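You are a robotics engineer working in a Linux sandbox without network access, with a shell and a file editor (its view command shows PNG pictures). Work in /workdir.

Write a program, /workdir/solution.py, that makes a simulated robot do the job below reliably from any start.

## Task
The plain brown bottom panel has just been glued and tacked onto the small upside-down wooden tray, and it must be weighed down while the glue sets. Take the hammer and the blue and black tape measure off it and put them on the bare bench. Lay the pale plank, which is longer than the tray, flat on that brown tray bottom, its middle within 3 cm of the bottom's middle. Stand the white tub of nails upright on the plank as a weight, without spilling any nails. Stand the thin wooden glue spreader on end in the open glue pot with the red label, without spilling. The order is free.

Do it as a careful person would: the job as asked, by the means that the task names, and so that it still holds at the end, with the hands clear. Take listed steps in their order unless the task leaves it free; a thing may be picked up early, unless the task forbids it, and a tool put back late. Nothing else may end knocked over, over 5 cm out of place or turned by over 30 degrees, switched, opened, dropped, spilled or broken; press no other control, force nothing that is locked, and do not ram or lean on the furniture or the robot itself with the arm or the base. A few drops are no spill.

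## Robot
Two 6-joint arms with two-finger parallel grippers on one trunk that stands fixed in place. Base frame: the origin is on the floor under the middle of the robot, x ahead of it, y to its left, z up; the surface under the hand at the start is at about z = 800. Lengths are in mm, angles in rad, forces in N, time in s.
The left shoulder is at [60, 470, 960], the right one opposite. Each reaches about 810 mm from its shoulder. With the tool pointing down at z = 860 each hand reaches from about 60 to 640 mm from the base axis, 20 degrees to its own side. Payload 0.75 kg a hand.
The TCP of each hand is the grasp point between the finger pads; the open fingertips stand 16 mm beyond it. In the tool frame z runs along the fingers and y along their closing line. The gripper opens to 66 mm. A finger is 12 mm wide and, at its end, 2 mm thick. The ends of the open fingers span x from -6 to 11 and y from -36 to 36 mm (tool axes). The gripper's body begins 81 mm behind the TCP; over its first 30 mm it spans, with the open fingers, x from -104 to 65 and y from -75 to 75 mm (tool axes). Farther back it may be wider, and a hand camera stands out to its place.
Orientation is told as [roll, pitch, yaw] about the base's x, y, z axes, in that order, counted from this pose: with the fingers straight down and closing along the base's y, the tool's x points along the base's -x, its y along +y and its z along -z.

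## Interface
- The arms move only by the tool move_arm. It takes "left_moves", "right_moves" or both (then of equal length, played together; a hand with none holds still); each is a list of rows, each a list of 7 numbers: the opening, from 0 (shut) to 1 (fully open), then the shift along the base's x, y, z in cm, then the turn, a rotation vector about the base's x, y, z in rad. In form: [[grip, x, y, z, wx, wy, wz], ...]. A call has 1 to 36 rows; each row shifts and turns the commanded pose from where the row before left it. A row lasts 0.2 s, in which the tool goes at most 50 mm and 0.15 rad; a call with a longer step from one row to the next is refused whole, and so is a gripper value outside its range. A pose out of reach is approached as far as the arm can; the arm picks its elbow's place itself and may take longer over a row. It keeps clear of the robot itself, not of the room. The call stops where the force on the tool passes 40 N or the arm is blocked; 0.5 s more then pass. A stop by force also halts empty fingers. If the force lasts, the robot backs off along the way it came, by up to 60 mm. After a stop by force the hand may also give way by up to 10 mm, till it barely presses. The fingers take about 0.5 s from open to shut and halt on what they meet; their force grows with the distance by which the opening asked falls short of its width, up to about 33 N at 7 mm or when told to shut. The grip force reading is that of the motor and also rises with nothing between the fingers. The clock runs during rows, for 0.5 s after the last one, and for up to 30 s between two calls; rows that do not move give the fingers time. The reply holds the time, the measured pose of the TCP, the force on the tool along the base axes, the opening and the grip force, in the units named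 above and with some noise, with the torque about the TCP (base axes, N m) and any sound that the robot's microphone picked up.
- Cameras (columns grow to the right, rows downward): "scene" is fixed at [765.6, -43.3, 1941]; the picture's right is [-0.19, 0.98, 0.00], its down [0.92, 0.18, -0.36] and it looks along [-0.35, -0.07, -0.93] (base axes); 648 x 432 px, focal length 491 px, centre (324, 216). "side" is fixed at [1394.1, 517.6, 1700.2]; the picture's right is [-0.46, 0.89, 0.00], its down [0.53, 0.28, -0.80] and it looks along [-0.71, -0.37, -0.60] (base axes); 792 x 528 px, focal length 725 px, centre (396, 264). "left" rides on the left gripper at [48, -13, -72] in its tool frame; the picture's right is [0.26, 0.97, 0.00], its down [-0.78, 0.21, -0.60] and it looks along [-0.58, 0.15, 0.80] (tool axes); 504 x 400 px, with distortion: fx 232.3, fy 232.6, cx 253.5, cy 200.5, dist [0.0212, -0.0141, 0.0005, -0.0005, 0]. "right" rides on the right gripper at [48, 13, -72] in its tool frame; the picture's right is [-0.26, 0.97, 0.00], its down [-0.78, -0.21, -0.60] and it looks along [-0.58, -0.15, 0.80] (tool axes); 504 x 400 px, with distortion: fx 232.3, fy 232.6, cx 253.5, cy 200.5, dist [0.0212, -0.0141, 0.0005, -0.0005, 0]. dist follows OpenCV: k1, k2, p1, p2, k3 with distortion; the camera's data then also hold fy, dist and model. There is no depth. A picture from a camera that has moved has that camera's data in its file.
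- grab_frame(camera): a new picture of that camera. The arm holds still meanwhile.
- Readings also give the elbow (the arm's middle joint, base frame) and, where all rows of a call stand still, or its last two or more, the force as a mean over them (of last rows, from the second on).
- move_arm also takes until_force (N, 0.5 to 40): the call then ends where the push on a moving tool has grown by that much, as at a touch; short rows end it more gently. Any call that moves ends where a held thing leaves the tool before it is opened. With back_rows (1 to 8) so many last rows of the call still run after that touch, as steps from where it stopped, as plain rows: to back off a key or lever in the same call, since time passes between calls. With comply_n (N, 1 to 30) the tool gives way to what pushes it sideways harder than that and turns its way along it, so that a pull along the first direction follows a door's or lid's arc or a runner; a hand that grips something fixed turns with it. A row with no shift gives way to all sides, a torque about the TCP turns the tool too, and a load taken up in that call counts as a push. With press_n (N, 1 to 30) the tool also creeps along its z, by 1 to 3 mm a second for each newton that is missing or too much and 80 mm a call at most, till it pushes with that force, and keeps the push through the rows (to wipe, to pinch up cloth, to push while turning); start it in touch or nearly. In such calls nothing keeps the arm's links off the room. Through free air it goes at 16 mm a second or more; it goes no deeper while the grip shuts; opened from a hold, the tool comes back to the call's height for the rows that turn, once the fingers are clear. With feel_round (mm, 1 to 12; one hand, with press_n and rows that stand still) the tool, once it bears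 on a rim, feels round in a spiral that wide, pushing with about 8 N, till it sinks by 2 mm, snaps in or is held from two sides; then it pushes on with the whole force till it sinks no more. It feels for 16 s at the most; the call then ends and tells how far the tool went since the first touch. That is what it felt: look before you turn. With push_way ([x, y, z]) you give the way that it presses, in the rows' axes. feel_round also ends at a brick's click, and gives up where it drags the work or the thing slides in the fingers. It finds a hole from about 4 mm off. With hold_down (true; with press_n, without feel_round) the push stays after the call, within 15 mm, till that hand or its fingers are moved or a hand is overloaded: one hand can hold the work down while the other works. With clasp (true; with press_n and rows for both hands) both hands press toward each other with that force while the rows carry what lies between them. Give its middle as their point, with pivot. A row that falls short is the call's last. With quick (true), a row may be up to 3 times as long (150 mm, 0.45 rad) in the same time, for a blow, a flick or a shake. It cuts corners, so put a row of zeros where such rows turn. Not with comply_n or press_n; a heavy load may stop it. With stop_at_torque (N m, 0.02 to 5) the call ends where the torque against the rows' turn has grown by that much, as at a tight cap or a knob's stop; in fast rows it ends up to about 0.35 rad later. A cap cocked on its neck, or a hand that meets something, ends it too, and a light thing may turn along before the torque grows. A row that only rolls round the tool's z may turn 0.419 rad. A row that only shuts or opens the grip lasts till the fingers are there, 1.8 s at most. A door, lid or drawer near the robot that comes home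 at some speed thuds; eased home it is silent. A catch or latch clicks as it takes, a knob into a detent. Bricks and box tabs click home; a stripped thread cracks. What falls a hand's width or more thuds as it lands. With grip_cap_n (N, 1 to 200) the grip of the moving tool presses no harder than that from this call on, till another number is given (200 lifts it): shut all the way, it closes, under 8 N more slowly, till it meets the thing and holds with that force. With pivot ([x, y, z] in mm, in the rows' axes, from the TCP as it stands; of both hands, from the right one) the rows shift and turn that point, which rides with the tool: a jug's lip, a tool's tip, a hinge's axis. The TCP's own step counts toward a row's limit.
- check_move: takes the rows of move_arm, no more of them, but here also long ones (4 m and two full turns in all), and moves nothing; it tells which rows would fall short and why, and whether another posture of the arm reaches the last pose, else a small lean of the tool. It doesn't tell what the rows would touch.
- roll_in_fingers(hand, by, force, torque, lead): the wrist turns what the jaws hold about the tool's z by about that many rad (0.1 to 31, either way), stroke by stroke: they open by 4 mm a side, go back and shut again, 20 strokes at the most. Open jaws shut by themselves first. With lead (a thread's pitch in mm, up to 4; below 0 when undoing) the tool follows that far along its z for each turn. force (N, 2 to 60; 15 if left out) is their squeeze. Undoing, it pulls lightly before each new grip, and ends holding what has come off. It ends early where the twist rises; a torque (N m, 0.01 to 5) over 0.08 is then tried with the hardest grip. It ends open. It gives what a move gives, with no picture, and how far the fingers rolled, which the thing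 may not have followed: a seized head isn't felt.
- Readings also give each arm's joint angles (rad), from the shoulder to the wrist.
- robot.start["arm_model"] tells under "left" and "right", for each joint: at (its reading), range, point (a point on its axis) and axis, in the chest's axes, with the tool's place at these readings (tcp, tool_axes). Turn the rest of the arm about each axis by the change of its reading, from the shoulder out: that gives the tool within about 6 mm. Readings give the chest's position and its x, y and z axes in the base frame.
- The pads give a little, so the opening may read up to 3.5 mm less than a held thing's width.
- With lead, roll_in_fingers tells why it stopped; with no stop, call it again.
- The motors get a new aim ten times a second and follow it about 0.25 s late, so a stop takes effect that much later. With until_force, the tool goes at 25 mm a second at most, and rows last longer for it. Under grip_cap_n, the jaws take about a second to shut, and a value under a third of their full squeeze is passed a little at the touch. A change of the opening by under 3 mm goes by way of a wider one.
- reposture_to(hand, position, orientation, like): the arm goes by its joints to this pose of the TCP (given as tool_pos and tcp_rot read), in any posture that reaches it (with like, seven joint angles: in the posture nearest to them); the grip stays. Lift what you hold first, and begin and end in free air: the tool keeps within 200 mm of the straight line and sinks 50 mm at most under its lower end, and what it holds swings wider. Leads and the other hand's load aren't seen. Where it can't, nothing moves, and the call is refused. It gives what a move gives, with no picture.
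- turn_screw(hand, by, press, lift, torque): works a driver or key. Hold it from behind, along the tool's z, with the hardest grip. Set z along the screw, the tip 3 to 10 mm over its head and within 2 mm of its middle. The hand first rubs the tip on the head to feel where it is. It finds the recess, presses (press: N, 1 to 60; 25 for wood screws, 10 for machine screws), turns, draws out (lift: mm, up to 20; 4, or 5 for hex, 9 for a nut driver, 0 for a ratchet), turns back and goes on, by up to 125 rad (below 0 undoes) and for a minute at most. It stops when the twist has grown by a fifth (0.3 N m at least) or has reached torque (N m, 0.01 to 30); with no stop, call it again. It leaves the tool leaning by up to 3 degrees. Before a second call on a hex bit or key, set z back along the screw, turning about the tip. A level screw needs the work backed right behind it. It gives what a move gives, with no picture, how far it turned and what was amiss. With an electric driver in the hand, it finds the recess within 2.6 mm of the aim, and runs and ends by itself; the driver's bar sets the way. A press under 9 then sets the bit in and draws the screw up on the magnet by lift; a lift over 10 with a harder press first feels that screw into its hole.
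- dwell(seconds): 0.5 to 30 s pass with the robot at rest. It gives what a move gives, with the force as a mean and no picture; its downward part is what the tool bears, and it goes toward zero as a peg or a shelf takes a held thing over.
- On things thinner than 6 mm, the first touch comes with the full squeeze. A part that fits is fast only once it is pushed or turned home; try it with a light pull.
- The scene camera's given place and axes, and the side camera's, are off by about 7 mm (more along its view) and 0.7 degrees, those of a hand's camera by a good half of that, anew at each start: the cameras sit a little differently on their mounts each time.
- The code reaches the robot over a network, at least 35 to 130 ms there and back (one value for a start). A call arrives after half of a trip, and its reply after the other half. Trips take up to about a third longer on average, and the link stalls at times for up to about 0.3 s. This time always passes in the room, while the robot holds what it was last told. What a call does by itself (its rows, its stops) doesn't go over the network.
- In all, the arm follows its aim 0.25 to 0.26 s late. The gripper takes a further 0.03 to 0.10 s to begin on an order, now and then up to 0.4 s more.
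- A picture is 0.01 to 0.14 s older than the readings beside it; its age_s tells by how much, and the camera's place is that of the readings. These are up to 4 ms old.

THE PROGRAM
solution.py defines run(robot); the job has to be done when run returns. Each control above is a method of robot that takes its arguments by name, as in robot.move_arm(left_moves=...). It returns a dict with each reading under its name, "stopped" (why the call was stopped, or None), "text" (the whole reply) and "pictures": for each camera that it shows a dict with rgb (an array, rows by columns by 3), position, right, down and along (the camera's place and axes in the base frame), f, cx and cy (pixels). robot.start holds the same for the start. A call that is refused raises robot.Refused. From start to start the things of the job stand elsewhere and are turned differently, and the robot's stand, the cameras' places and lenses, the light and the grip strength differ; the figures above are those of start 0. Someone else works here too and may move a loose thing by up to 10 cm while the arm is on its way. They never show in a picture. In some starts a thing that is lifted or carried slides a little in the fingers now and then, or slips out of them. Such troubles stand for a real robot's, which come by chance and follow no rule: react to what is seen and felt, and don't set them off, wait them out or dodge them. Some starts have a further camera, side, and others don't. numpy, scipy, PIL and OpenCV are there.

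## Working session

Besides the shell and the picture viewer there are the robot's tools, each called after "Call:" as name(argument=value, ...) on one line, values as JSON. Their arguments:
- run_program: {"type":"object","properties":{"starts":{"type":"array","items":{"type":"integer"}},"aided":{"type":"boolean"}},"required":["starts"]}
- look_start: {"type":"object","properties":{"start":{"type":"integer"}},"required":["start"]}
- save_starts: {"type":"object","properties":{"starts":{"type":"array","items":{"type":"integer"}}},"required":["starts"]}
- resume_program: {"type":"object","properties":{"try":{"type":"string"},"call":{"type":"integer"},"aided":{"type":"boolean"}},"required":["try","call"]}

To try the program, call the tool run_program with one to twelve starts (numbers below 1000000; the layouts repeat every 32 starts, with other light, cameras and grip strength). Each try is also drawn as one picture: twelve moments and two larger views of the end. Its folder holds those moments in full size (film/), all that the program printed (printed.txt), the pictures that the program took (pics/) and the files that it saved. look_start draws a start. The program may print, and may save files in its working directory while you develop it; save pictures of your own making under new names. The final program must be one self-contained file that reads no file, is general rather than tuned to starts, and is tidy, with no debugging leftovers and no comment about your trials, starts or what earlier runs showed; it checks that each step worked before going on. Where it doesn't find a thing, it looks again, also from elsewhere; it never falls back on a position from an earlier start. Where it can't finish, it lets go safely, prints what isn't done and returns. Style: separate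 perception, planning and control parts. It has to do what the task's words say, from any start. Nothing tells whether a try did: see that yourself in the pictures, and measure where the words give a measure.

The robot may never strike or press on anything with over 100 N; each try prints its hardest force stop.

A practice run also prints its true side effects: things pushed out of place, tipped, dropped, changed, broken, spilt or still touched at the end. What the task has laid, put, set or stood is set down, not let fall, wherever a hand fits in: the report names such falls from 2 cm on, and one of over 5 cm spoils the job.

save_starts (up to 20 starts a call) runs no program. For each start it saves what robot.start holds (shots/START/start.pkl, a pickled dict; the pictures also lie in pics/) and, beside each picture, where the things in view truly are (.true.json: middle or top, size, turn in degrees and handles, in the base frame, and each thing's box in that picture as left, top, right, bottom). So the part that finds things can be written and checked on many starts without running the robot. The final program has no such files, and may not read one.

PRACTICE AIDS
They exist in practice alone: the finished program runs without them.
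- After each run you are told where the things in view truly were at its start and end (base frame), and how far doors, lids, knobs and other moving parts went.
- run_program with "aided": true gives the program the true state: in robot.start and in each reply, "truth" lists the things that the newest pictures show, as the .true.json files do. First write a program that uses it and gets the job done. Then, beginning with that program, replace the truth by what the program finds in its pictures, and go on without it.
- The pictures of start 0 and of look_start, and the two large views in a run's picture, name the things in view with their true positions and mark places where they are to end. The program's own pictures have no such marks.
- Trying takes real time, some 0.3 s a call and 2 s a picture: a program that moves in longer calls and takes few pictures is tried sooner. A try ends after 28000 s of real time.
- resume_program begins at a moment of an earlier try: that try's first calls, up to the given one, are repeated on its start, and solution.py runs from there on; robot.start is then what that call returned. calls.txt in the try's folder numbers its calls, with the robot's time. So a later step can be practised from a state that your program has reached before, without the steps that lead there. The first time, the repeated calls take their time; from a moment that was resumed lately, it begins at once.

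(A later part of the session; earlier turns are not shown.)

```bash
cd /workdir && cat src/c_view.py src/d_hand_view.py
```

```text
from b_shapes import *


# ======================================================================================
# Perception
# ======================================================================================

def sample(image, pixels):
    """Interpolated values of an image at an array of pixels."""
    flat = np.asarray(pixels, np.float32).reshape(-1, 2)
    grid = np.zeros((len(flat) // 1024 + 1, 1024, 2), np.float32)
    grid.reshape(-1, 2)[:len(flat)] = flat
    values = cv2.remap(image, grid, None, cv2.INTER_LINEAR, borderMode=cv2.BORDER_REPLICATE)
    return values.reshape(-1, *image.shape[2:])[:len(flat)].reshape(*pixels.shape[:-1], *image.shape[2:])


def smooth(image, sigma, weights=None):
    if weights is None:
        return cv2.GaussianBlur(image, (0, 0), sigma)
    weights = weights.astype(np.float32).reshape(*weights.shape, *[1] * (image.ndim - 2))
    return smooth(image * weights, sigma) / (smooth(weights, sigma).reshape(weights.shape) + 1e-4)


def tones_of(rgb):
    """How light, how red and how yellow each pixel is."""
    red, green, blue = np.moveaxis(np.log(rgb.astype(np.float32) + 10), -1, 0)
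    return np.stack([(red + green + blue) / 3, red - green, (red + green) / 2 - blue], -1)


def level_grid(low, high, step, height=BENCH):
    x, y = np.meshgrid(np.arange(low[0], high[0], step), np.arange(low[1], high[1], step), indexing='ij')
    return np.stack([x, y, np.full(x.shape, height)], -1).astype(float)


class View:
    """A picture with its camera, and what the picture's colours look like beside the bench's."""

    def __init__(self, picture):
        self.rgb = np.asarray(picture['rgb'], np.uint8)[..., :3].copy()
        self.size = np.array(self.rgb.shape[1::-1])
        axes = np.array([picture['right'], picture['down'], picture['along']], float).T
        self.pose = frame(Rotation.from_matrix(axes).as_matrix(), picture['position'])
        self.focal = np.array([picture['f'], picture.get('fy', picture['f'])], float)
        self.centre = np.array([picture['cx'], picture['cy']], float) - 0.5
        self.distortion = np.array(picture.get('dist', np.zeros(5)), float)
        self.range = np.inf
        self._blockers = []
        self.tones = tones_of(self.rgb)
        self._looks, self._gradients = None, {}

    @property
    def eye(self):
        return self.pose[:3, 3]

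    def project(self, points, pose=None):
        """The pixels of points; those beside or behind the camera fall far outside."""
        pose = self.pose if pose is None else pose
        local = (points - pose[:3, 3]) @ pose[:3, :3]
        depth = np.maximum(local[..., 2], 1e-3)
        x, y = np.clip(local[..., 0] / depth, -30, 30), np.clip(local[..., 1] / depth, -30, 30)
        if self.distortion.any():
            k1, k2, p1, p2, k3 = self.distortion
            square = np.minimum(x * x + y * y, 2.5)
            gain = 1 + square * (k1 + square * (k2 + square * k3))
            x, y = (x * gain + 2 * p1 * x * y + p2 * (square + 2 * x * x),
                    y * gain + 2 * p2 * x * y + p1 * (square + 2 * y * y))
        return np.stack([x, y], -1) * self.focal + self.centre

    def trust(self, place):
        """How much the view counts at a place: not at all beyond the range for which its pose is good."""
        return ramp(length(place - self.eye) / self.range, 1.0, 0.7)

    def frames(self, pixels, margin=2):
        return ((pixels >= margin) & (pixels <= self.size - 1 - margin)).all(-1)

    def block(self, bodies, margin):
        """Note parts of the robot that stand in the picture; they keep their place before the camera."""
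        self._blockers += [(body.at(inverse(self.pose)), margin) for body in bodies]

    def sees(self, points, bodies=()):
        """Whether points are in the picture and hidden neither by the robot nor by these bodies."""
        seen = self.frames(self.project(points))
        local = apply(inverse(self.pose), points)
        for body, margin in self._blockers:
            seen[seen] = ~body.hides(local[seen], np.zeros(3), margin)
        for body in bodies:
            seen[seen] = ~body.hides(points[seen], self.eye, 1.5)
        return seen

    def uncovered(self, bodies, margin):
        """The mask of the pixels that show neither the robot nor these bodies."""
        mask = np.ones(self.size[::-1], np.uint8)
        for body, extra in self._blockers + [(body.at(inverse(self.pose)), 0) for body in bodies]:
            corners = (body.corners[:, None] + (margin + extra) * np.r_[np.eye(3), -np.eye(3)]).reshape(-1, 3)
            pixels = self.project(corners[corners[:, 2] > 3], np.eye(4))
            if len(pixels) > 2:
                cv2.fillConvexPoly(mask, cv2.convexHull(pixels.astype(np.int32)), 0)
        return mask.astype(np.float32)

    def bench_pixels(self):
        """Pixels that most likely show the bench."""
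        pixels = self.project(level_grid((320, -900), (1100, 900), 6).reshape(-1, 3))
        pixels = pixels[self.frames(pixels)]
        pixels = pixels[sample(self.tones, pixels)[:, 0] > np.log(85)]
        return pixels if len(pixels) > 200 else level_grid((0, 0), self.size, 8)[..., :2].reshape(-1, 2)

    @property
    def looks(self):
        """For each look that the shapes name, an image of how much each pixel has it."""
        if self._looks is None:
            bench = self.bench_pixels()
            tones = smooth(self.tones, 0.6) - np.median(sample(self.tones, bench), 0).astype(np.float32)
            plain = (np.abs(smooth(tones, 1.5)) < (0.3, 0.04, 0.11)).all(-1)
            small = cv2.resize(np.dstack([tones * plain[..., None], plain]).astype(np.float32), None,
                               fx=0.125, fy=0.125, interpolation=cv2.INTER_AREA)
            small = cv2.resize(smooth(small, 5), tuple(self.size))
            light, red, yellow = np.moveaxis(tones - small[..., :3] / (small[..., 3:] + 0.02), -1, 0)
            grain = smooth(np.abs(self.tones[..., 0] - smooth(self.tones[..., 0], 1.2)), 1.2)
            grain /= np.median(sample(grain, bench))
            oddness = np.abs(smooth(np.dstack([light / 0.3, red / 0.045, yellow / 0.13]), 1.2)).max(-1)
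            self._looks = {
                'brown': ramp(red, 0.015, 0.045) * ramp(yellow, -0.08, -0.02),
                'pale': ramp(light, 0.06, 0.18) * ramp(grain, 2.5, 1.2),
                'red': ramp(smooth(red, 1.5), 0.04, 0.14),
                'grey': ramp(yellow, -0.04, -0.13) * ramp(light, -1.1, -0.8),
                'steel': ramp(yellow, -0.14, -0.26) * ramp(light, -0.15, -0.3) * ramp(red, -0.16, -0.1),
                'black': np.maximum(ramp(light, -0.35, -0.6), ramp(yellow, -0.35, -0.5)),
                'blue': ramp(yellow, -0.42, -0.6),
                'rough': ramp(grain, 1.3, 2.4),
                'ridge': ramp(light, -0.2, 0.2),
                'whiter': ramp(yellow, 0.0, -0.14) * ramp(light, -0.1, 0.05),
                'odd': ramp(oddness, 0.6, 1.0),
                'flat': ramp(smooth(grain, 2.5), 0.55, 0.35),
                'line': ramp(smooth(light - cv2.morphologyEx(light, cv2.MORPH_OPEN, np.ones((5, 5))), 0.6), 0.03, 0.16)}
        return self._looks

    def specks(self):
        """An image of how far small spots, such as bits of leaf, stand out in colour from the bench's speckle."""
        detail = smooth(self.tones - tones_of(cv2.medianBlur(self.rgb, 15)), 1.0)
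        usual = sample(detail, self.bench_pixels())
        for _ in range(4):
            whitening = np.linalg.cholesky(np.linalg.inv(np.cov(usual.T))).astype(np.float32)
            usual = usual[length(usual @ whitening) < 3.5]
        return ramp(length(detail @ whitening), 4, 8)

    def gradients(self, sigma):
        """The gradients of the three tones, in units of what the bench's speckle gives."""
        if sigma not in self._gradients:
            tones = smooth(self.tones, sigma)
            both = np.stack([cv2.Sobel(tones, cv2.CV_32F, 1, 0), cv2.Sobel(tones, cv2.CV_32F, 0, 1)])
            bench = self.bench_pixels()
            speckle = np.median(np.abs(np.r_[sample(both[0], bench), sample(both[1], bench)]), 0)
            self._gradients[sigma] = (both / (speckle * (1.0, 1.5, 1.2) + 1e-4)).astype(np.float32)
        return self._gradients[sigma]


class Outline:
    """The edges of a thing that one view should show, in short runs of points."""

    RUN = 5

    def __init__(self, view, thing, bodies):
        self.view = view
        loops = [(rim, []) for rim in thing.shape.rims]
        for body, placed in zip(thing.shape.bodies, thing.bodies):
            loops.append((body.corners[self._silhouette(placed)], [own for own in thing.bodies if own is not placed]))
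        runs = [self._runs(loop, thing.pose, [*bodies, *own]) for loop, own in loops]
        points, normals, seen = (np.concatenate(part) for part in zip(*runs))
        self.points, self.normals = points[seen], normals[seen].astype(np.float32)
        self.weight = seen.mean() * view.trust(thing.middle) if seen.sum() > 1 else 0.0

    def _silhouette(self, body):
        """Which corners of a body outline it, in order."""
        rays = body.corners - self.view.eye
        axes = np.linalg.svd((rays / length(rays)[:, None]).mean(0)[None])[2]
        flat = rays @ axes[1:].T / np.maximum(np.abs(rays @ axes[0]), 1)[:, None]
        return cv2.convexHull(flat.astype(np.float32), returnPoints=False)[:, 0]

    def _runs(self, loop, pose, bodies):
        loop = np.r_[loop, loop[:1]]
        along = np.r_[0, np.cumsum(length(np.diff(loop, axis=0)))]
        stations = np.arange(0, along[-1], 0.5)
        points = np.stack([np.interp(stations, along, loop[:, axis]) for axis in range(3)], -1)
        pixels = self.view.project(apply(pose, points))
        steps = np.roll(pixels, -1, 0) - pixels
        chosen = np.unique(np.cumsum(np.clip(length(steps) / 2.5, 0.03, 0.18)) // 1, return_index=True)[1]
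        chosen = chosen[:len(chosen) // self.RUN * self.RUN].reshape(-1, self.RUN)
        normals = steps[chosen, ::-1] * (1, -1) / (length(steps[chosen])[..., None] + 1e-9)
        seen = self.view.sees(apply(pose, points[chosen.ravel()]), bodies).reshape(chosen.shape).all(1)
        return points[chosen], normals, seen

    def _strength(self, pixels, sigma):
        """The mean gradient across each run, for sets of pixels."""
        gradients = self.view.gradients(sigma)
        return length(sum(sample(gradients[axis], pixels) * self.normals[..., axis, None] for axis in (0, 1)).mean(-2))

    def _scale(self, pose):
        """Pixels to the millimetre, for each run."""
        depths = (apply(pose, self.points.mean(1)) - self.view.eye) @ self.view.pose[:3, 2]
        return self.view.focal[0] / np.maximum(depths, 20)

    def support(self, poses, sigma):
        """For each pose, how strong the picture's edges are there, from 0 to 1."""
        pixels = self.view.project(apply(poses, self.points.reshape(-1, 3))).reshape(len(poses), -1, self.RUN, 2)
        strength = self._strength(pixels, sigma * (2 if np.median(self._scale(poses[0])) > 1.5 else 1))
        return (strength / (strength + 5)).mean(1)

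    def clarity(self, pose):
        """The share of the runs on which an edge stands out from what lies to either side."""
        offsets = np.multiply.outer(np.arange(-12, 13), np.maximum(0.75 * self._scale(pose), 0.5))
        pixels = self.view.project(apply(pose, self.points)) + offsets[..., None, None] * self.normals
        strength = self._strength(pixels, 1.0)
        peak = strength[10:15].max(0)
        return np.mean(ramp(peak, 2, 4) * ramp(peak / (np.median(strength, 0) + 0.7), 1, 2)
                       * ramp(peak / (strength[6:19].max(0) + 1e-6), 0.5, 0.9))


def outlines(views, thing, bodies):
    return [outline for outline in (Outline(view, thing, bodies) for view in views) if outline.weight]


def edge_evidence(views, thing, bodies):
    """How clearly the views show a thing's edges, from 0 to 1, and how many whole outlines that rests on."""
    seen = outlines(views, thing, bodies)
    weight = sum(outline.weight for outline in seen)
    return sum(outline.weight * outline.clarity(thing.pose) for outline in seen) / (weight + 1e-9), weight


def fit(views, thing, bodies, spread, pivot, stiffness=0.001):
    """Move a thing till its outline lies best on the edges in the views.

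    spread gives the range of the search along and about the axes of the pivot.
    """
    random = np.random.default_rng(0)
    spread = np.array(spread, float)
    relative = inverse(pivot) @ thing.pose
    best, scatter = np.zeros(6), np.diag(spread ** 2)
    for stage, sigma in enumerate((2.0, 2.0, 1.0, 1.0, 1.0, 1.0)):
        if stage % 2 == 0:
            seen = outlines(views, thing, bodies)
            if not seen:
                break
        count = 25 * np.count_nonzero(spread) * (3 if stage == 0 else 1)
        steps = np.r_[best[None], random.multivariate_normal(best, scatter, count)]
        poses = pivot @ frame(turn(steps[:, 3:]), steps[:, :3]) @ relative
        supports = np.average([each.support(poses, sigma) for each in seen], 0, [each.weight for each in seen])
        order = np.argsort(stiffness * ((steps / (spread + 1e-9)) ** 2).sum(1) - supports)[:10]
        best = steps[order[0]]
        scatter = (steps[order] - best).T @ (steps[order] - best) / 12 + np.diag((0.03 * spread) ** 2)
        thing = Thing(thing.shape, poses[order[0]])
    return thing


def fit_resting(views, thing, bodies, reach=3.0):
    """Fit a thing within the level surface on which it lies; or in every way, if it leans."""
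    swing = 1.3 * reach / max(thing.shape.radius, 50) if thing.shape.period else 0
    spread = (2 * reach, reach, reach, 0.04, swing, swing) if thing.leans else (reach, reach, 0, 0, 0, swing)
    return fit(views, thing, bodies, spread, thing.pose @ shift(thing.shape.middle))


def likeness(view, thing, bodies):
    """How well the colours at a thing's place agree with its marks; None if they are hidden."""
    total = 0.0
    marks = [(*mark, []) for mark in thing.shape.marks] + [(*mark, thing.bodies) for mark in thing.shape.labels]
    for look, points, weight, own in marks:
        points = apply(thing.pose, points)
        seen = view.sees(points, bodies + own)
        if seen.mean() > 0.15:
            total += weight * sample(view.looks[look], view.project(points[seen])).mean()
        elif weight > 0.5:
            return None
    return total


def change(before, after, points):
    """The share of the points at which two views of a fixed camera differ."""
    tones = smooth(after.tones - before.tones, 0.7)
    tones = sample(tones, after.project(points)) - np.median(tones, (0, 1))
    return ramp(length(tones / (0.12, 0.04, 0.07)), 0.3, 0.9).mean()


def candidates(view, shape, foot, low, high, count):
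    """The poses within a region of the bench at which a shape's marks match the picture best."""
    step = 2.5 if shape in SPREADERS else 3.0
    half = int(max(length(points[:, :2]).max() for _, points, _ in shape.marks) / step) + 2
    grid = level_grid(np.array(low) - half * step, np.array(high) + half * step, step, foot)
    size = [cv2.getOptimalDFTSize(n) for n in grid.shape[:2]]
    uncovered = view.uncovered([], 0)
    spectra = []
    for look, points, _ in shape.marks:
        pixels = view.project(grid + points[:, 2].mean() * Z)
        spectra.append(fft.rfft2(sample(view.looks[look] * uncovered, pixels) * view.frames(pixels), size))
    best, best_yaw = np.full(grid.shape[:2], -np.inf), np.zeros(grid.shape[:2])
    for yaw in np.arange(0, shape.period or 1e-3, min(7.5 / shape.radius, 0.15)):
        total = 0
        for spectrum, (_, points, weight) in zip(spectra, shape.marks):
            kernel = np.zeros(size, np.float32)
            cells = np.round(points @ about(Z, yaw).T / -step).astype(int)
            np.add.at(kernel, (cells[:, 0], cells[:, 1]), weight / len(points))
            total = total + spectrum * fft.rfft2(kernel)
        score = fft.irfft2(total, size)[:grid.shape[0], :grid.shape[1]]
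        best_yaw[score > best] = yaw
        best = np.maximum(best, score)
    best, best_yaw, grid = (array[half:-half, half:-half] for array in (best, best_yaw, grid))
    poses = []
    while len(poses) < count and best.max() > 0.15:
        cell = np.unravel_index(best.argmax(), best.shape)
        poses.append(frame(about(Z, best_yaw[cell]), grid[cell]))
        best[length(grid - grid[cell]) < 25] = -np.inf
    return poses
from c_view import *


class BenchMap:
    """The bench's speckle as the scene camera shows it, laid out flat."""

    STEP = 1.5
    GRID = level_grid((100, -1000), (1200, 1000), STEP)

    def __init__(self, view, bodies):
        self.speckle, self.valid = self.flatten(view, self.GRID, bodies)

    @staticmethod
    def flatten(view, grid, bodies):
        lit = cv2.erode((smooth(view.rgb.max(2), 1.5) > 75).astype(np.uint8), np.ones((7, 7)))
        pixels = view.project(grid)
        valid = view.frames(pixels) & (sample(lit * view.uncovered(bodies, 6), pixels) > 0.99)
        light = sample(view.tones[..., 0], pixels)
        return np.tanh((smooth(light, 1.0, valid) - smooth(light, 4.5, valid)) / 0.1) * valid, valid

    def matches(self, view, bodies, half, reach):
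        """Bench points as the view takes them to lie, and where the map has them."""
        corner = np.clip(((view.eye[:2] - 450 - self.GRID[0, 0, :2]) / self.STEP).astype(int), 0, None)
        window = np.s_[corner[0]:corner[0] + 600, corner[1]:corner[1] + 600]
        grid, known = self.GRID[window], self.speckle[window]
        speckle, valid = self.flatten(view, grid, bodies)
        sharp = length(grid - view.eye) ** 2 < 3.6 * view.focal[0] * (view.eye[2] - BENCH)
        usable = cv2.blur((valid & sharp & self.valid[window]).astype(np.float32), (2 * half + 1,) * 2) > 0.85
        seen, mapped, far = [], [], half + reach
        for i, j in product(range(far, len(grid) - far, half), range(far, grid.shape[1] - far, half)):
            if not usable[i, j]:
                continue
            score = cv2.matchTemplate(known[i - far:i + far + 1, j - far:j + far + 1],
                                      speckle[i - half:i + half + 1, j - half:j + half + 1], cv2.TM_CCOEFF_NORMED)
            a, b = np.unravel_index(score.argmax(), score.shape)
            if score[a, b] > 0.35 and 0 < a < 2 * reach and 0 < b < 2 * reach:
                before, after = score[[a - 1, a], [b, b - 1]], score[[a + 1, a], [b, b + 1]]
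                peak = np.array([a, b]) + (after - before) / (2 * (2 * score[a, b] - after - before) + 1e-9)
                seen.append(grid[i, j])
                mapped.append(grid[i, j, :2] + self.STEP * (peak - reach))
        return np.reshape(seen, (-1, 3)), np.reshape(mapped, (-1, 2))

    def locate(self, view, bodies, reach):
        """Set a hand camera's pose by the speckle, sought within a reach.

        Returns the covariance of that pose, or None if the picture does not match the map.
        """
        assumed = view.pose
        for half, cells in ((13, int(reach / self.STEP)), (12, 5), (10, 3)):
            seen, mapped = self.matches(view, bodies, half, cells)
            if len(seen) >= 8:
                agree = cv2.findHomography(seen[:, :2], mapped, cv2.RANSAC, 2.5)[1].ravel() > 0
            if len(seen) < 8 or agree.sum() < max(8, 0.15 * len(seen)):
                view.pose = assumed
                return None
            rays, mapped = (seen[agree] - view.eye) @ view.pose[:3, :3], mapped[agree]

            def misses(step):
                pose = moved(assumed, step)
                ways = rays @ pose[:3, :3].T
                hits = pose[:2, 3] + ways[:, :2] * ((BENCH - pose[2, 3]) / ways[:, 2:])
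                return np.r_[(hits - mapped).ravel(), step / STEP_SCALE / 25]

            result = least_squares(misses, difference(assumed, view.pose), loss='cauchy', f_scale=0.8,
                                   x_scale=STEP_SCALE)
            view.pose = moved(assumed, result.x)
        if (np.abs(result.fun[:-6]) < 0.8).sum() < max(30, len(seen)):
            view.pose = assumed
            return None
        return np.linalg.inv(result.jac.T @ result.jac)


def finger_edges(opening):
    """Points on the fingers' edges as the hand's camera sees them: each with the edge's way and a point inside."""
    edges = [((8.3, 2.1, 15.8), (18.75, 24.8, -36), 0.04, 0.6, 14),
             ((-1.5, 0, 15.8), (-19.9, 5.05, -36), 0.04, 0.85, 16),
             ((8.3, 0, 15.8), (-1.5, 0, 15.8), 0.25, 0.75, 5)]
    rows = []
    for side, (start, end, first, last, count) in product((1, -1), edges):
        start, end, inside = ((np.array(point) + opening / 2 * Y) * (1, side, 1) for point in (start, end, (2, 3, 0)))
        rows += [(start + share * (end - start), end - start, inside) for share in np.linspace(first, last, count)]
    return np.moveaxis(np.array(rows), 1, 0)


def locate_mount(view, mount, opening):
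    """The camera's true pose on the gripper, from the dark fingers in its picture; None if they are unclear."""
    points, ways, inside = finger_edges(opening)
    brightness = view.rgb.max(2).astype(np.float32)
    spread, step = np.array([3, 3, 4, 0.005, 0.005, 0.005]), np.zeros(6)
    for reach in (30, 15, 6, 4):
        pixels, ahead, within = (view.project(p, moved(mount, step)) for p in (points, points + ways / 100, inside))
        normals = (ahead - pixels)[:, ::-1] * (1, -1)
        normals *= (np.sign(((pixels - within) * normals).sum(1)) / length(normals))[:, None]
        offsets = np.arange(-reach, reach + 0.01, 0.25)
        profiles = sample(brightness, pixels[:, None] + offsets[:, None] * normals[:, None])
        dark = np.pad(profiles, ((0, 0), (6, 0)), 'edge')[:, :-14] < 95
        rises = (profiles[:, 8:] - profiles[:, :-8]) * dark * np.exp(-0.5 * (offsets[4:-4] / reach) ** 2)
        found = (rises.max(1) > 25) & view.frames(pixels)
        edges = pixels + offsets[4:-4][rises.argmax(1), None] * normals

        def misses(step):
            return np.r_[((view.project(points, moved(mount, step)) - edges) * normals).sum(1)[found], step / spread]

        result = least_squares(misses, step, loss='soft_l1', f_scale=reach / 6, x_scale=spread)
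        step = result.x
    return moved(mount, step) if (np.abs(result.fun[:-6]) < 1).sum() > 0.75 * len(points) else None


def has_swung(before, after, mount, spreader):
    """Whether the spreader has swung between the finger pads, by its grain in two views of the hand's camera.

    The camera's mount, and the spreader as it is in the first view, are given in the tool's frame.
    """
    half = spreader.shape.corners[:, 1].max() / 4 + 2.25
    face = level_grid((-100, -half), (100, half + 0.1), 0.33, spreader.shape.height)[::4]
    line = apply(spreader.pose, face.mean(1))
    face = face[(length(line - mount[:3, 3]) < 115) & (length(line - FINGERTIPS) > 12)
                & before.frames(before.project(line, mount), 8)]

    def grain(view, swing):
        pose = shift(PADS) @ frame(about(Y, swing)) @ shift(-PADS) @ spreader.pose
        light = gaussian_filter(sample(smooth(view.tones[..., 0], 0.7), view.project(apply(pose, face), mount)), (2, 0))
        streaks = np.tanh((light - gaussian_filter(light, (0, 5))) / 0.03).ravel()
        return streaks / (length(streaks) + 1e-9)

    scores = [grain(before, 0) @ grain(after, swing) for swing in np.radians([0, *range(-40, 41, 4)])]
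    return scores[0] < max(scores) - 0.12 or scores[0] < 0.25
```

Call:
run_program(starts=[60000,60037,60074,60111,60148,60185,60222,60259,60296,60333,60370,60407])

```text
start 60000: the program ran to its end; ended at 453 s after 237 calls; force stops 0; side effects: none; picture: runs/037_start60000/film.png
truly, at the start (base frame, mm): tape measure middle [504.0, -19.0, 885.0], turned -85.0 degrees; concrete bench top [980.0, 60.0, 800.0], turned 90.0 degrees; hammer middle [585.0, 4.0, 863.0], turned 90.0 degrees; plank middle [389.0, -35.0, 810.0], turned 90.0 degrees; tray bottom middle [560.0, 52.0, 849.0], turned 90.0 degrees; nail tub middle [466.0, 278.0, 827.0], turned -29.0 degrees; glue spreader middle [492.0, 459.0, 805.0], turned -22.0 degrees; glue pot top [313.0, 256.0, 804.0], turned 158.0 degrees; sanding block middle [360.0, -570.0, 815.0], turned 98.0 degrees; glue pot middle [313.0, 256.0, 858.0], turned 158.0 degrees; tray frame middle [530.0, -635.0, 823.0], turned 94.0 degrees; long slat middle [495.0, -910.0, 806.0], turned 88.0 degrees; short slat middle [350.0, -950.0, 806.0], turned 86.0 degrees; short slat middle [420.0, -955.0, 806.0], turned 93.0 degrees; long slat middle [570.0, -915.0, 806.0], turned 92.0 degrees; tray frame middle [560.0, 52.0, 823.0], turned 90.0 degrees
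truly, at the end (base frame, mm): tape measure middle [428.0, -283.0, 833.0], turned -87.0 degrees; hammer middle [660.0, 281.0, 811.0], turned 120.0 degrees; plank middle [559.0, 50.0, 862.0], turned 90.0 degrees; tray bottom middle [560.0, 52.0, 849.0], turned 90.0 degrees; nail tub middle [560.0, 48.0, 899.0], turned -17.0 degrees; glue spreader middle [333.0, 248.0, 905.0], turned -23.0 degrees; glue pot top [313.0, 256.0, 804.0], turned 158.0 degrees; timber block middle [400.0, 800.0, 822.0], turned 95.0 degrees; sanding block middle [360.0, -570.0, 815.0], turned 98.0 degrees; short slat middle [350.0, -950.0, 806.0], turned 86.0 degrees
Not where it was: plank
Not where it was: plank

start 60037: the program ran to its end; ended at 437 s after 233 calls; force stops 0; side effects: none; picture: runs/037_start60037/film.png
truly, at the start (base frame, mm): tape measure middle [460.0, -66.0, 885.0], turned 90.0 degrees; concrete bench top [930.0, 110.0, 800.0], turned 90.0 degrees; hammer middle [536.0, -54.0, 863.0], turned 90.0 degrees; plank middle [342.0, -161.0, 810.0], turned 90.0 degrees; tray bottom middle [510.0, -6.0, 849.0], turned 90.0 degrees; nail tub middle [552.0, 254.0, 827.0], turned -152.0 degrees; glue spreader middle [484.0, 439.0, 805.0], turned 43.0 degrees; glue pot top [319.0, 146.0, 804.0], turned -89.0 degrees; glue pot middle [319.0, 146.0, 858.0], turned -89.0 degrees; tray frame middle [480.0, -585.0, 823.0], turned 94.0 degrees; sanding block middle [310.0, -520.0, 815.0], turned 98.0 degrees; long slat middle [445.0, -860.0, 806.0], turned 88.0 degrees; short slat middle [300.0, -900.0, 806.0], turned 86.0 degrees; short slat middle [370.0, -905.0, 806.0], turned 93.0 degrees; tray frame middle [510.0, -6.0, 823.0], turned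 90.0 degrees; long slat middle [520.0, -865.0, 806.0], turned 92.0 degrees
truly, at the end (base frame, mm): tape measure middle [524.0, -303.0, 833.0], turned 90.0 degrees; concrete bench top [930.0, 110.0, 800.0], turned 90.0 degrees; hammer middle [370.0, 270.0, 811.0], turned 121.0 degrees; plank middle [511.0, -3.0, 862.0], turned 83.0 degrees; tray bottom middle [510.0, -6.0, 849.0], turned 90.0 degrees; nail tub middle [511.0, -6.0, 899.0], turned 173.0 degrees; glue spreader middle [335.0, 150.0, 898.0], turned 9.0 degrees; glue pot top [319.0, 146.0, 804.0], turned -89.0 degrees; timber block middle [350.0, 850.0, 822.0], turned 95.0 degrees; short slat middle [300.0, -900.0, 806.0], turned 86.0 degrees; short slat middle [370.0, -905.0, 806.0], turned 93.0 degrees; sanding block middle [310.0, -520.0, 815.0], turned 98.0 degrees
Not where it was: plank

start 60074: the program ran to its end; ended at 458 s after 273 calls; force stops 0; side effects: none; picture: runs/037_start60074/film.png
truly, at the start (base frame, mm): tape measure middle [412.0, -100.0, 885.0], turned 90.0 degrees; concrete bench top [930.0, 10.0, 800.0], turned 90.0 degrees; hammer middle [488.0, -88.0, 863.0], turned 90.0 degrees; plank middle [271.0, -151.0, 810.0], turned 90.0 degrees; tray bottom middle [462.0, -40.0, 849.0], turned 90.0 degrees; nail tub middle [488.0, 174.0, 827.0], turned -11.0 degrees; glue spreader middle [365.0, 349.0, 805.0], turned -142.0 degrees; glue pot top [311.0, 205.0, 804.0], turned -142.0 degrees; glue pot middle [311.0, 205.0, 858.0], turned -142.0 degrees; tray frame middle [462.0, -40.0, 823.0], turned 90.0 degrees
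truly, at the end (base frame, mm): tape measure middle [507.0, -308.0, 833.0], turned 90.0 degrees; concrete bench top [930.0, 10.0, 800.0], turned 90.0 degrees; hammer middle [394.0, -365.0, 811.0], turned 90.0 degrees; plank middle [465.0, -43.0, 862.0], turned 90.0 degrees; tray bottom middle [462.0, -40.0, 849.0], turned 90.0 degrees; nail tub middle [466.0, -44.0, 899.0], turned -17.0 degrees; glue spreader middle [330.0, 196.0, 904.0], turned -31.0 degrees; glue pot top [311.0, 205.0, 804.0], turned -142.0 degrees; timber block middle [350.0, 750.0, 822.0], turned 95.0 degrees; sanding block middle [310.0, -620.0, 815.0], turned 98.0 degrees; short slat middle [300.0, -1000.0, 806.0], turned 86.0 degrees

start 60111: the program ran to its end; ended at 566 s after 319 calls; force stops 0; side effects: none; picture: runs/037_start60111/film.png
truly, at the start (base frame, mm): tape measure middle [510.0, -176.0, 885.0], turned 90.0 degrees; concrete bench top [980.0, 60.0, 800.0], turned 90.0 degrees; hammer middle [585.0, -164.0, 863.0], turned 90.0 degrees; plank middle [330.0, -156.0, 810.0], turned 90.0 degrees; tray bottom middle [560.0, -116.0, 849.0], turned 90.0 degrees; nail tub middle [609.0, 106.0, 827.0], turned -152.0 degrees; glue spreader middle [506.0, 379.0, 805.0], turned -89.0 degrees; glue pot top [335.0, 197.0, 804.0], turned -116.0 degrees; glue pot middle [335.0, 197.0, 858.0], turned -116.0 degrees; sanding block middle [360.0, -570.0, 815.0], turned 98.0 degrees; tray frame middle [530.0, -635.0, 823.0], turned 94.0 degrees; short slat middle [350.0, -950.0, 806.0], turned 86.0 degrees; short slat middle [420.0, -955.0, 806.0], turned 93.0 degrees; long slat middle [495.0, -910.0, 806.0], turned 88.0 degrees; tray frame middle [560.0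, -116.0, 823.0], turned 90.0 degrees; long slat middle [570.0, -915.0, 806.0], turned 92.0 degrees
truly, at the end (base frame, mm): tape measure middle [559.0, -351.0, 833.0], turned 91.0 degrees; hammer middle [422.0, -364.0, 811.0], turned 75.0 degrees; plank middle [563.0, -119.0, 862.0], turned 90.0 degrees; tray bottom middle [560.0, -116.0, 849.0], turned 90.0 degrees; nail tub middle [568.0, -120.0, 899.0], turned 131.0 degrees; glue spreader middle [351.0, 193.0, 898.0], turned -30.0 degrees; glue pot top [335.0, 197.0, 804.0], turned -116.0 degrees; timber block middle [400.0, 800.0, 822.0], turned 95.0 degrees; short slat middle [350.0, -950.0, 806.0], turned 86.0 degrees; sanding block middle [360.0, -570.0, 815.0], turned 98.0 degrees

start 60148: the program ran to its end; ended at 544 s after 258 calls; force stops 0; side effects: none; picture: runs/037_start60148/film.png
truly, at the start (base frame, mm): tape measure middle [450.0, -133.0, 885.0], turned 93.0 degrees; concrete bench top [930.0, 60.0, 800.0], turned 90.0 degrees; hammer middle [535.0, -114.0, 863.0], turned 90.0 degrees; plank middle [286.0, -109.0, 810.0], turned 90.0 degrees; tray bottom middle [510.0, -66.0, 849.0], turned 90.0 degrees; nail tub middle [575.0, 198.0, 827.0], turned -168.0 degrees; glue spreader middle [301.0, 348.0, 805.0], turned 158.0 degrees; glue pot top [269.0, 226.0, 804.0], turned 113.0 degrees; glue pot middle [269.0, 226.0, 858.0], turned 113.0 degrees; tray frame middle [510.0, -66.0, 823.0], turned 90.0 degrees; dry leaf middle [618.0, -380.0, 805.0], turned 26.0 degrees
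truly, at the end (base frame, mm): tape measure middle [499.0, -323.0, 833.0], turned 65.0 degrees; hammer middle [359.0, -348.0, 811.0], turned 69.0 degrees; plank middle [511.0, -67.0, 862.0], turned 90.0 degrees; tray bottom middle [511.0, -66.0, 849.0], turned 90.0 degrees; nail tub middle [517.0, -68.0, 899.0], turned 165.0 degrees; glue spreader middle [267.0, 210.0, 898.0], turned -95.0 degrees; glue pot top [269.0, 226.0, 804.0], turned 113.0 degrees; timber block middle [350.0, 800.0, 822.0], turned 95.0 degrees; short slat middle [300.0, -950.0, 806.0], turned 86.0 degrees; sanding block middle [310.0, -570.0, 815.0], turned 98.0 degrees; short slat middle [370.0, -955.0, 806.0], turned 93.0 degrees
Setback: the hammer slipped out of the fingers

start 60185: the program ran to its end; ended at 670 s after 347 calls; force stops 0; side effects: none; picture: runs/037_start60185/film.png
truly, at the start (base frame, mm): tape measure middle [457.0, -196.0, 885.0], turned 88.0 degrees; concrete bench top [930.0, 60.0, 800.0], turned 90.0 degrees; hammer middle [535.0, -189.0, 863.0], turned 90.0 degrees; plank middle [375.0, -152.0, 810.0], turned 90.0 degrees; tray bottom middle [510.0, -141.0, 849.0], turned 90.0 degrees; nail tub middle [535.0, 97.0, 827.0], turned -174.0 degrees; glue spreader middle [417.0, 150.0, 805.0], turned -97.0 degrees; glue pot top [308.0, 191.0, 804.0], turned -48.0 degrees; glue pot middle [308.0, 191.0, 858.0], turned -48.0 degrees; tray frame middle [510.0, -141.0, 823.0], turned 90.0 degrees; dry leaf middle [618.0, -380.0, 805.0], turned 26.0 degrees; twig middle [672.0, 160.0, 801.0], turned 29.0 degrees; sanding block middle [310.0, -570.0, 815.0], turned 98.0 degrees; dry leaf middle [671.0, -391.0, 802.0], turned 25.0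 degrees
truly, at the end (base frame, mm): tape measure middle [541.0, -416.0, 833.0], turned 90.0 degrees; hammer middle [376.0, -434.0, 811.0], turned 16.0 degrees; plank middle [510.0, -143.0, 862.0], turned 90.0 degrees; tray bottom middle [510.0, -141.0, 849.0], turned 90.0 degrees; nail tub middle [510.0, -139.0, 899.0], turned -155.0 degrees; glue spreader middle [317.0, 205.0, 898.0], turned 48.0 degrees; glue pot top [308.0, 191.0, 804.0], turned -48.0 degrees; timber block middle [350.0, 800.0, 822.0], turned 95.0 degrees; sanding block middle [310.0, -570.0, 815.0], turned 98.0 degrees

start 60222: the program ran to its end; ended at 564 s after 304 calls; force stops 0; side effects: none; picture: runs/037_start60222/film.png
truly, at the start (base frame, mm): tape measure middle [456.0, -153.0, 885.0], turned 83.0 degrees; concrete bench top [930.0, 110.0, 800.0], turned 90.0 degrees; hammer middle [536.0, -153.0, 863.0], turned 90.0 degrees; plank middle [381.0, -149.0, 810.0], turned 90.0 degrees; tray bottom middle [510.0, -105.0, 849.0], turned 90.0 degrees; nail tub middle [535.0, 104.0, 827.0], turned 97.0 degrees; glue spreader middle [361.0, 408.0, 805.0], turned 14.0 degrees; glue pot top [453.0, 268.0, 804.0], turned 68.0 degrees; tray frame middle [510.0, -105.0, 823.0], turned 90.0 degrees; glue pot middle [453.0, 268.0, 858.0], turned 68.0 degrees; dry leaf middle [619.0, -330.0, 805.0], turned 26.0 degrees; sanding block middle [310.0, -520.0, 815.0], turned 98.0 degrees
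truly, at the end (base frame, mm): tape measure middle [548.0, -352.0, 833.0], turned 98.0 degrees; concrete bench top [930.0, 110.0, 800.0], turned 90.0 degrees; hammer middle [382.0, -400.0, 811.0], turned 16.0 degrees; plank middle [511.0, -103.0, 862.0], turned 90.0 degrees; tray bottom middle [510.0, -105.0, 849.0], turned 90.0 degrees; nail tub middle [509.0, -104.0, 899.0], turned 65.0 degrees; glue spreader middle [437.0, 259.0, 897.0], turned -139.0 degrees; glue pot top [453.0, 268.0, 804.0], turned 68.0 degrees; short slat middle [300.0, -900.0, 806.0], turned 86.0 degrees; short slat middle [370.0, -905.0, 806.0], turned 93.0 degrees; sanding block middle [310.0, -520.0, 815.0], turned 98.0 degrees

start 60259: the program ran to its end; ended at 408 s after 224 calls; force stops 0; side effects: none; picture: runs/037_start60259/film.png
truly, at the start (base frame, mm): tape measure middle [414.0, -32.0, 885.0], turned 96.0 degrees; concrete bench top [930.0, 60.0, 800.0], turned 90.0 degrees; hammer middle [499.0, -38.0, 863.0], turned 90.0 degrees; plank middle [264.0, 73.0, 810.0], turned 90.0 degrees; tray bottom middle [474.0, 10.0, 849.0], turned 90.0 degrees; nail tub middle [527.0, 264.0, 827.0], turned 78.0 degrees; glue spreader middle [423.0, 532.0, 805.0], turned -91.0 degrees; glue pot top [357.0, 253.0, 804.0], turned -34.0 degrees; glue pot middle [357.0, 253.0, 858.0], turned -34.0 degrees; tray frame middle [474.0, 10.0, 823.0], turned 90.0 degrees
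truly, at the end (base frame, mm): tape measure middle [441.0, -233.0, 833.0], turned 95.0 degrees; concrete bench top [930.0, 60.0, 800.0], turned 90.0 degrees; hammer middle [352.0, -261.0, 811.0], turned 96.0 degrees; plank middle [474.0, 13.0, 862.0], turned 83.0 degrees; tray bottom middle [474.0, 10.0, 849.0], turned 90.0 degrees; nail tub middle [472.0, 7.0, 899.0], turned 53.0 degrees; glue spreader middle [374.0, 255.0, 898.0], turned 21.0 degrees; glue pot top [357.0, 253.0, 804.0], turned -34.0 degrees; timber block middle [350.0, 800.0, 822.0], turned 95.0 degrees; sanding block middle [310.0, -570.0, 815.0], turned 98.0 degrees; short slat middle [300.0, -950.0, 806.0], turned 86.0 degrees

start 60296: the program ran to its end; ended at 514 s after 271 calls; force stops 0; side effects: none; picture: runs/037_start60296/film.png
truly, at the start (base frame, mm): tape measure middle [460.0, -157.0, 885.0], turned 90.0 degrees; concrete bench top [930.0, 10.0, 800.0], turned 90.0 degrees; hammer middle [535.0, -145.0, 863.0], turned 90.0 degrees; plank middle [259.0, -214.0, 810.0], turned 90.0 degrees; tray bottom middle [510.0, -97.0, 849.0], turned 90.0 degrees; nail tub middle [542.0, 174.0, 827.0], turned 71.0 degrees; glue spreader middle [390.0, 415.0, 805.0], turned 28.0 degrees; glue pot top [264.0, 205.0, 804.0], turned 153.0 degrees; glue pot middle [264.0, 205.0, 858.0], turned 153.0 degrees; tray frame middle [510.0, -97.0, 823.0], turned 90.0 degrees
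truly, at the end (base frame, mm): tape measure middle [493.0, -369.0, 833.0], turned 90.0 degrees; concrete bench top [930.0, 10.0, 800.0], turned 90.0 degrees; hammer middle [379.0, -379.0, 811.0], turned 82.0 degrees; plank middle [511.0, -99.0, 862.0], turned 90.0 degrees; tray bottom middle [510.0, -97.0, 849.0], turned 90.0 degrees; nail tub middle [511.0, -98.0, 899.0], turned 17.0 degrees; glue spreader middle [278.0, 196.0, 898.0], turned -47.0 degrees; glue pot top [264.0, 205.0, 804.0], turned 153.0 degrees; timber block middle [350.0, 750.0, 822.0], turned 95.0 degrees; sanding block middle [310.0, -620.0, 815.0], turned 98.0 degrees; short slat middle [300.0, -1000.0, 806.0], turned 86.0 degrees

start 60333: the program ran to its end; ended at 610 s after 329 calls; force stops 0; side effects: none; picture: runs/037_start60333/film.png
truly, at the start (base frame, mm): tape measure middle [510.0, -222.0, 885.0], turned 90.0 degrees; concrete bench top [980.0, 10.0, 800.0], turned 90.0 degrees; hammer middle [585.0, -210.0, 863.0], turned 90.0 degrees; plank middle [301.0, -237.0, 810.0], turned 90.0 degrees; tray bottom middle [560.0, -162.0, 849.0], turned 90.0 degrees; nail tub middle [588.0, 92.0, 827.0], turned 97.0 degrees; glue spreader middle [491.0, 399.0, 805.0], turned -73.0 degrees; glue pot top [436.0, 164.0, 804.0], turned -44.0 degrees; glue pot middle [436.0, 164.0, 858.0], turned -44.0 degrees; tray frame middle [560.0, -162.0, 823.0], turned 90.0 degrees
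truly, at the end (base frame, mm): tape measure middle [426.0, -410.0, 833.0], turned 90.0 degrees; concrete bench top [980.0, 10.0, 800.0], turned 90.0 degrees; hammer middle [429.0, -204.0, 811.0], turned 100.0 degrees; plank middle [561.0, -162.0, 862.0], turned 90.0 degrees; tray bottom middle [560.0, -162.0, 849.0], turned 90.0 degrees; nail tub middle [564.0, -161.0, 899.0], turned 69.0 degrees; glue spreader middle [451.0, 157.0, 898.0], turned -34.0 degrees; glue pot top [436.0, 164.0, 804.0], turned -44.0 degrees; timber block middle [400.0, 750.0, 822.0], turned 95.0 degrees; sanding block middle [360.0, -620.0, 815.0], turned 98.0 degrees
Not where it was: plank
Setback: the glue spreader has swung in the fingers

start 60370: the program ran to its end; ended at 530 s after 259 calls; force stops 0; side effects: none; picture: runs/037_start60370/film.png
truly, at the start (base frame, mm): tape measure middle [460.0, -154.0, 885.0], turned 90.0 degrees; concrete bench top [930.0, 60.0, 800.0], turned 90.0 degrees; hammer middle [535.0, -142.0, 863.0], turned 90.0 degrees; plank middle [325.0, -76.0, 810.0], turned 90.0 degrees; tray bottom middle [510.0, -94.0, 849.0], turned 90.0 degrees; nail tub middle [560.0, 186.0, 827.0], turned -99.0 degrees; glue spreader middle [339.0, 458.0, 805.0], turned 171.0 degrees; glue pot top [349.0, 197.0, 804.0], turned -171.0 degrees; glue pot middle [349.0, 197.0, 858.0], turned -171.0 degrees; tray frame middle [510.0, -94.0, 823.0], turned 90.0 degrees
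truly, at the end (base frame, mm): tape measure middle [508.0, -364.0, 833.0], turned 76.0 degrees; concrete bench top [930.0, 60.0, 800.0], turned 90.0 degrees; hammer middle [390.0, -400.0, 811.0], turned 79.0 degrees; plank middle [512.0, -97.0, 862.0], turned 89.0 degrees; tray bottom middle [510.0, -94.0, 849.0], turned 90.0 degrees; nail tub middle [522.0, -100.0, 899.0], turned -137.0 degrees; glue spreader middle [356.0, 182.0, 898.0], turned -56.0 degrees; glue pot top [349.0, 197.0, 804.0], turned -171.0 degrees; short slat middle [300.0, -950.0, 806.0], turned 86.0 degrees; sanding block middle [310.0, -570.0, 815.0], turned 98.0 degrees; short slat middle [370.0, -955.0, 806.0], turned 93.0 degrees
truly, parts that move: pincers handle turns from 0 (shut) to 32 (open) degrees: 25 at the start, 25 to 25 on the way, 25 at the end
Setback: the hammer slipped out of the fingers

start 60407: the program ran to its end; ended at 500 s after 278 calls; force stops 0; side effects: none; picture: runs/037_start60407/film.png
truly, at the start (base frame, mm): tape measure middle [510.0, -148.0, 885.0], turned 90.0 degrees; concrete bench top [980.0, 10.0, 800.0], turned 90.0 degrees; hammer middle [585.0, -136.0, 863.0], turned 90.0 degrees; plank middle [383.0, -229.0, 810.0], turned 90.0 degrees; tray bottom middle [560.0, -88.0, 849.0], turned 90.0 degrees; nail tub middle [592.0, 247.0, 827.0], turned -28.0 degrees; glue spreader middle [419.0, 347.0, 805.0], turned 82.0 degrees; glue pot top [334.0, 204.0, 804.0], turned 160.0 degrees; glue pot middle [334.0, 204.0, 858.0], turned 160.0 degrees; tray frame middle [560.0, -88.0, 823.0], turned 90.0 degrees; dry leaf middle [668.0, -430.0, 805.0], turned 26.0 degrees; sanding block middle [360.0, -620.0, 815.0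], turned 98.0 degrees
truly, at the end (base frame, mm): tape measure middle [554.0, -387.0, 833.0], turned 91.0 degrees; concrete bench top [980.0, 10.0, 800.0], turned 90.0 degrees; hammer middle [479.0, -394.0, 811.0], turned 76.0 degrees; plank middle [559.0, -87.0, 862.0], turned 90.0 degrees; tray bottom middle [560.0, -88.0, 849.0], turned 90.0 degrees; nail tub middle [561.0, -92.0, 899.0], turned -85.0 degrees; glue spreader middle [345.0, 191.0, 897.0], turned -47.0 degrees; glue pot top [334.0, 204.0, 804.0], turned 160.0 degrees; timber block middle [400.0, 750.0, 822.0], turned 95.0 degrees; sanding block middle [360.0, -620.0, 815.0], turned 98.0 degrees
```

```bash
cd /workdir && ls runs/037_start60000 runs/037_start60000/film && cat > tools/ends.py <<'E'
import sys,glob,cv2,numpy as np
ims=[]
for d in sorted(glob.glob(f'/workdir/runs/{sys.argv[1]}_start*')):
    f=cv2.imread(d+'/film.png')[600:1000,20:620]; f=cv2.resize(f,(480,320),interpolation=cv2.INTER_AREA)
    fs=sorted(glob.glob(d+'/film/*'))
    g=cv2.imread([x for x in fs if 'end' not in x][-1]); g=cv2.resize(g,(510,340),interpolation=cv2.INTER_AREA)
    cv2.putText(g,d.split('start')[1],(5,20),0,0.7,(0,255,255),2); ims.append(g)
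while len(ims)%3: ims.append(0*ims[0])
cv2.imwrite('/workdir/view/ends.png',np.vstack([np.hstack(ims[i:i+3]) for i in range(0,len(ims),3)]))
E
python3 tools/ends.py 037
```

```text
runs/037_start60000:
calls.txt
film
film.png
pics
printed.txt
solution.py

runs/037_start60000/film:
00_0s.png
01_47s.png
02_95s.png
03_123s.png
04_173s.png
05_211s.png
06_251s.png
07_293s.png
08_349s.png
09_405s.png
10_413s.png
11_453s.png
```

View /workdir/view/ends.png

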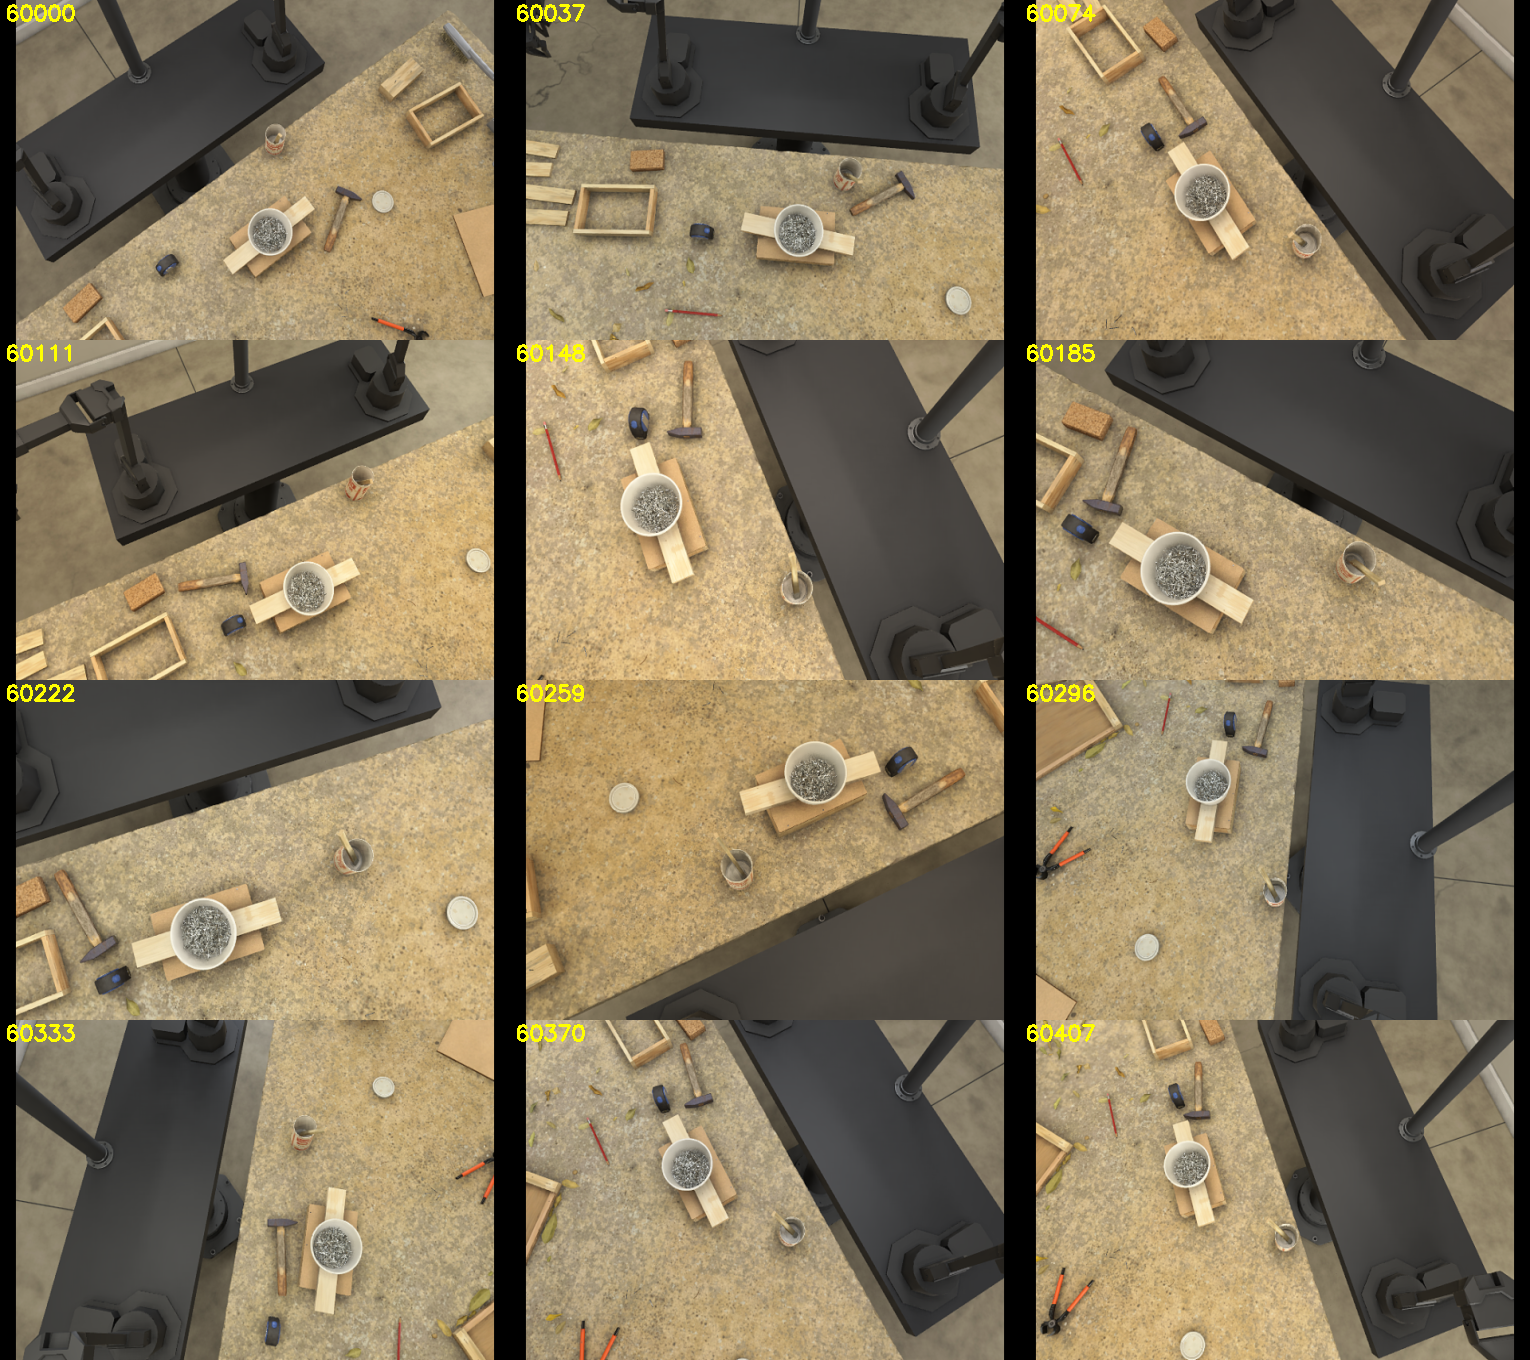

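```bash
cd /workdir && cp solution.py solution_037.py.bak && md5sum solution.py
```

```text
fd4642800854cd07743aa930b011a6c7  solution.py
```

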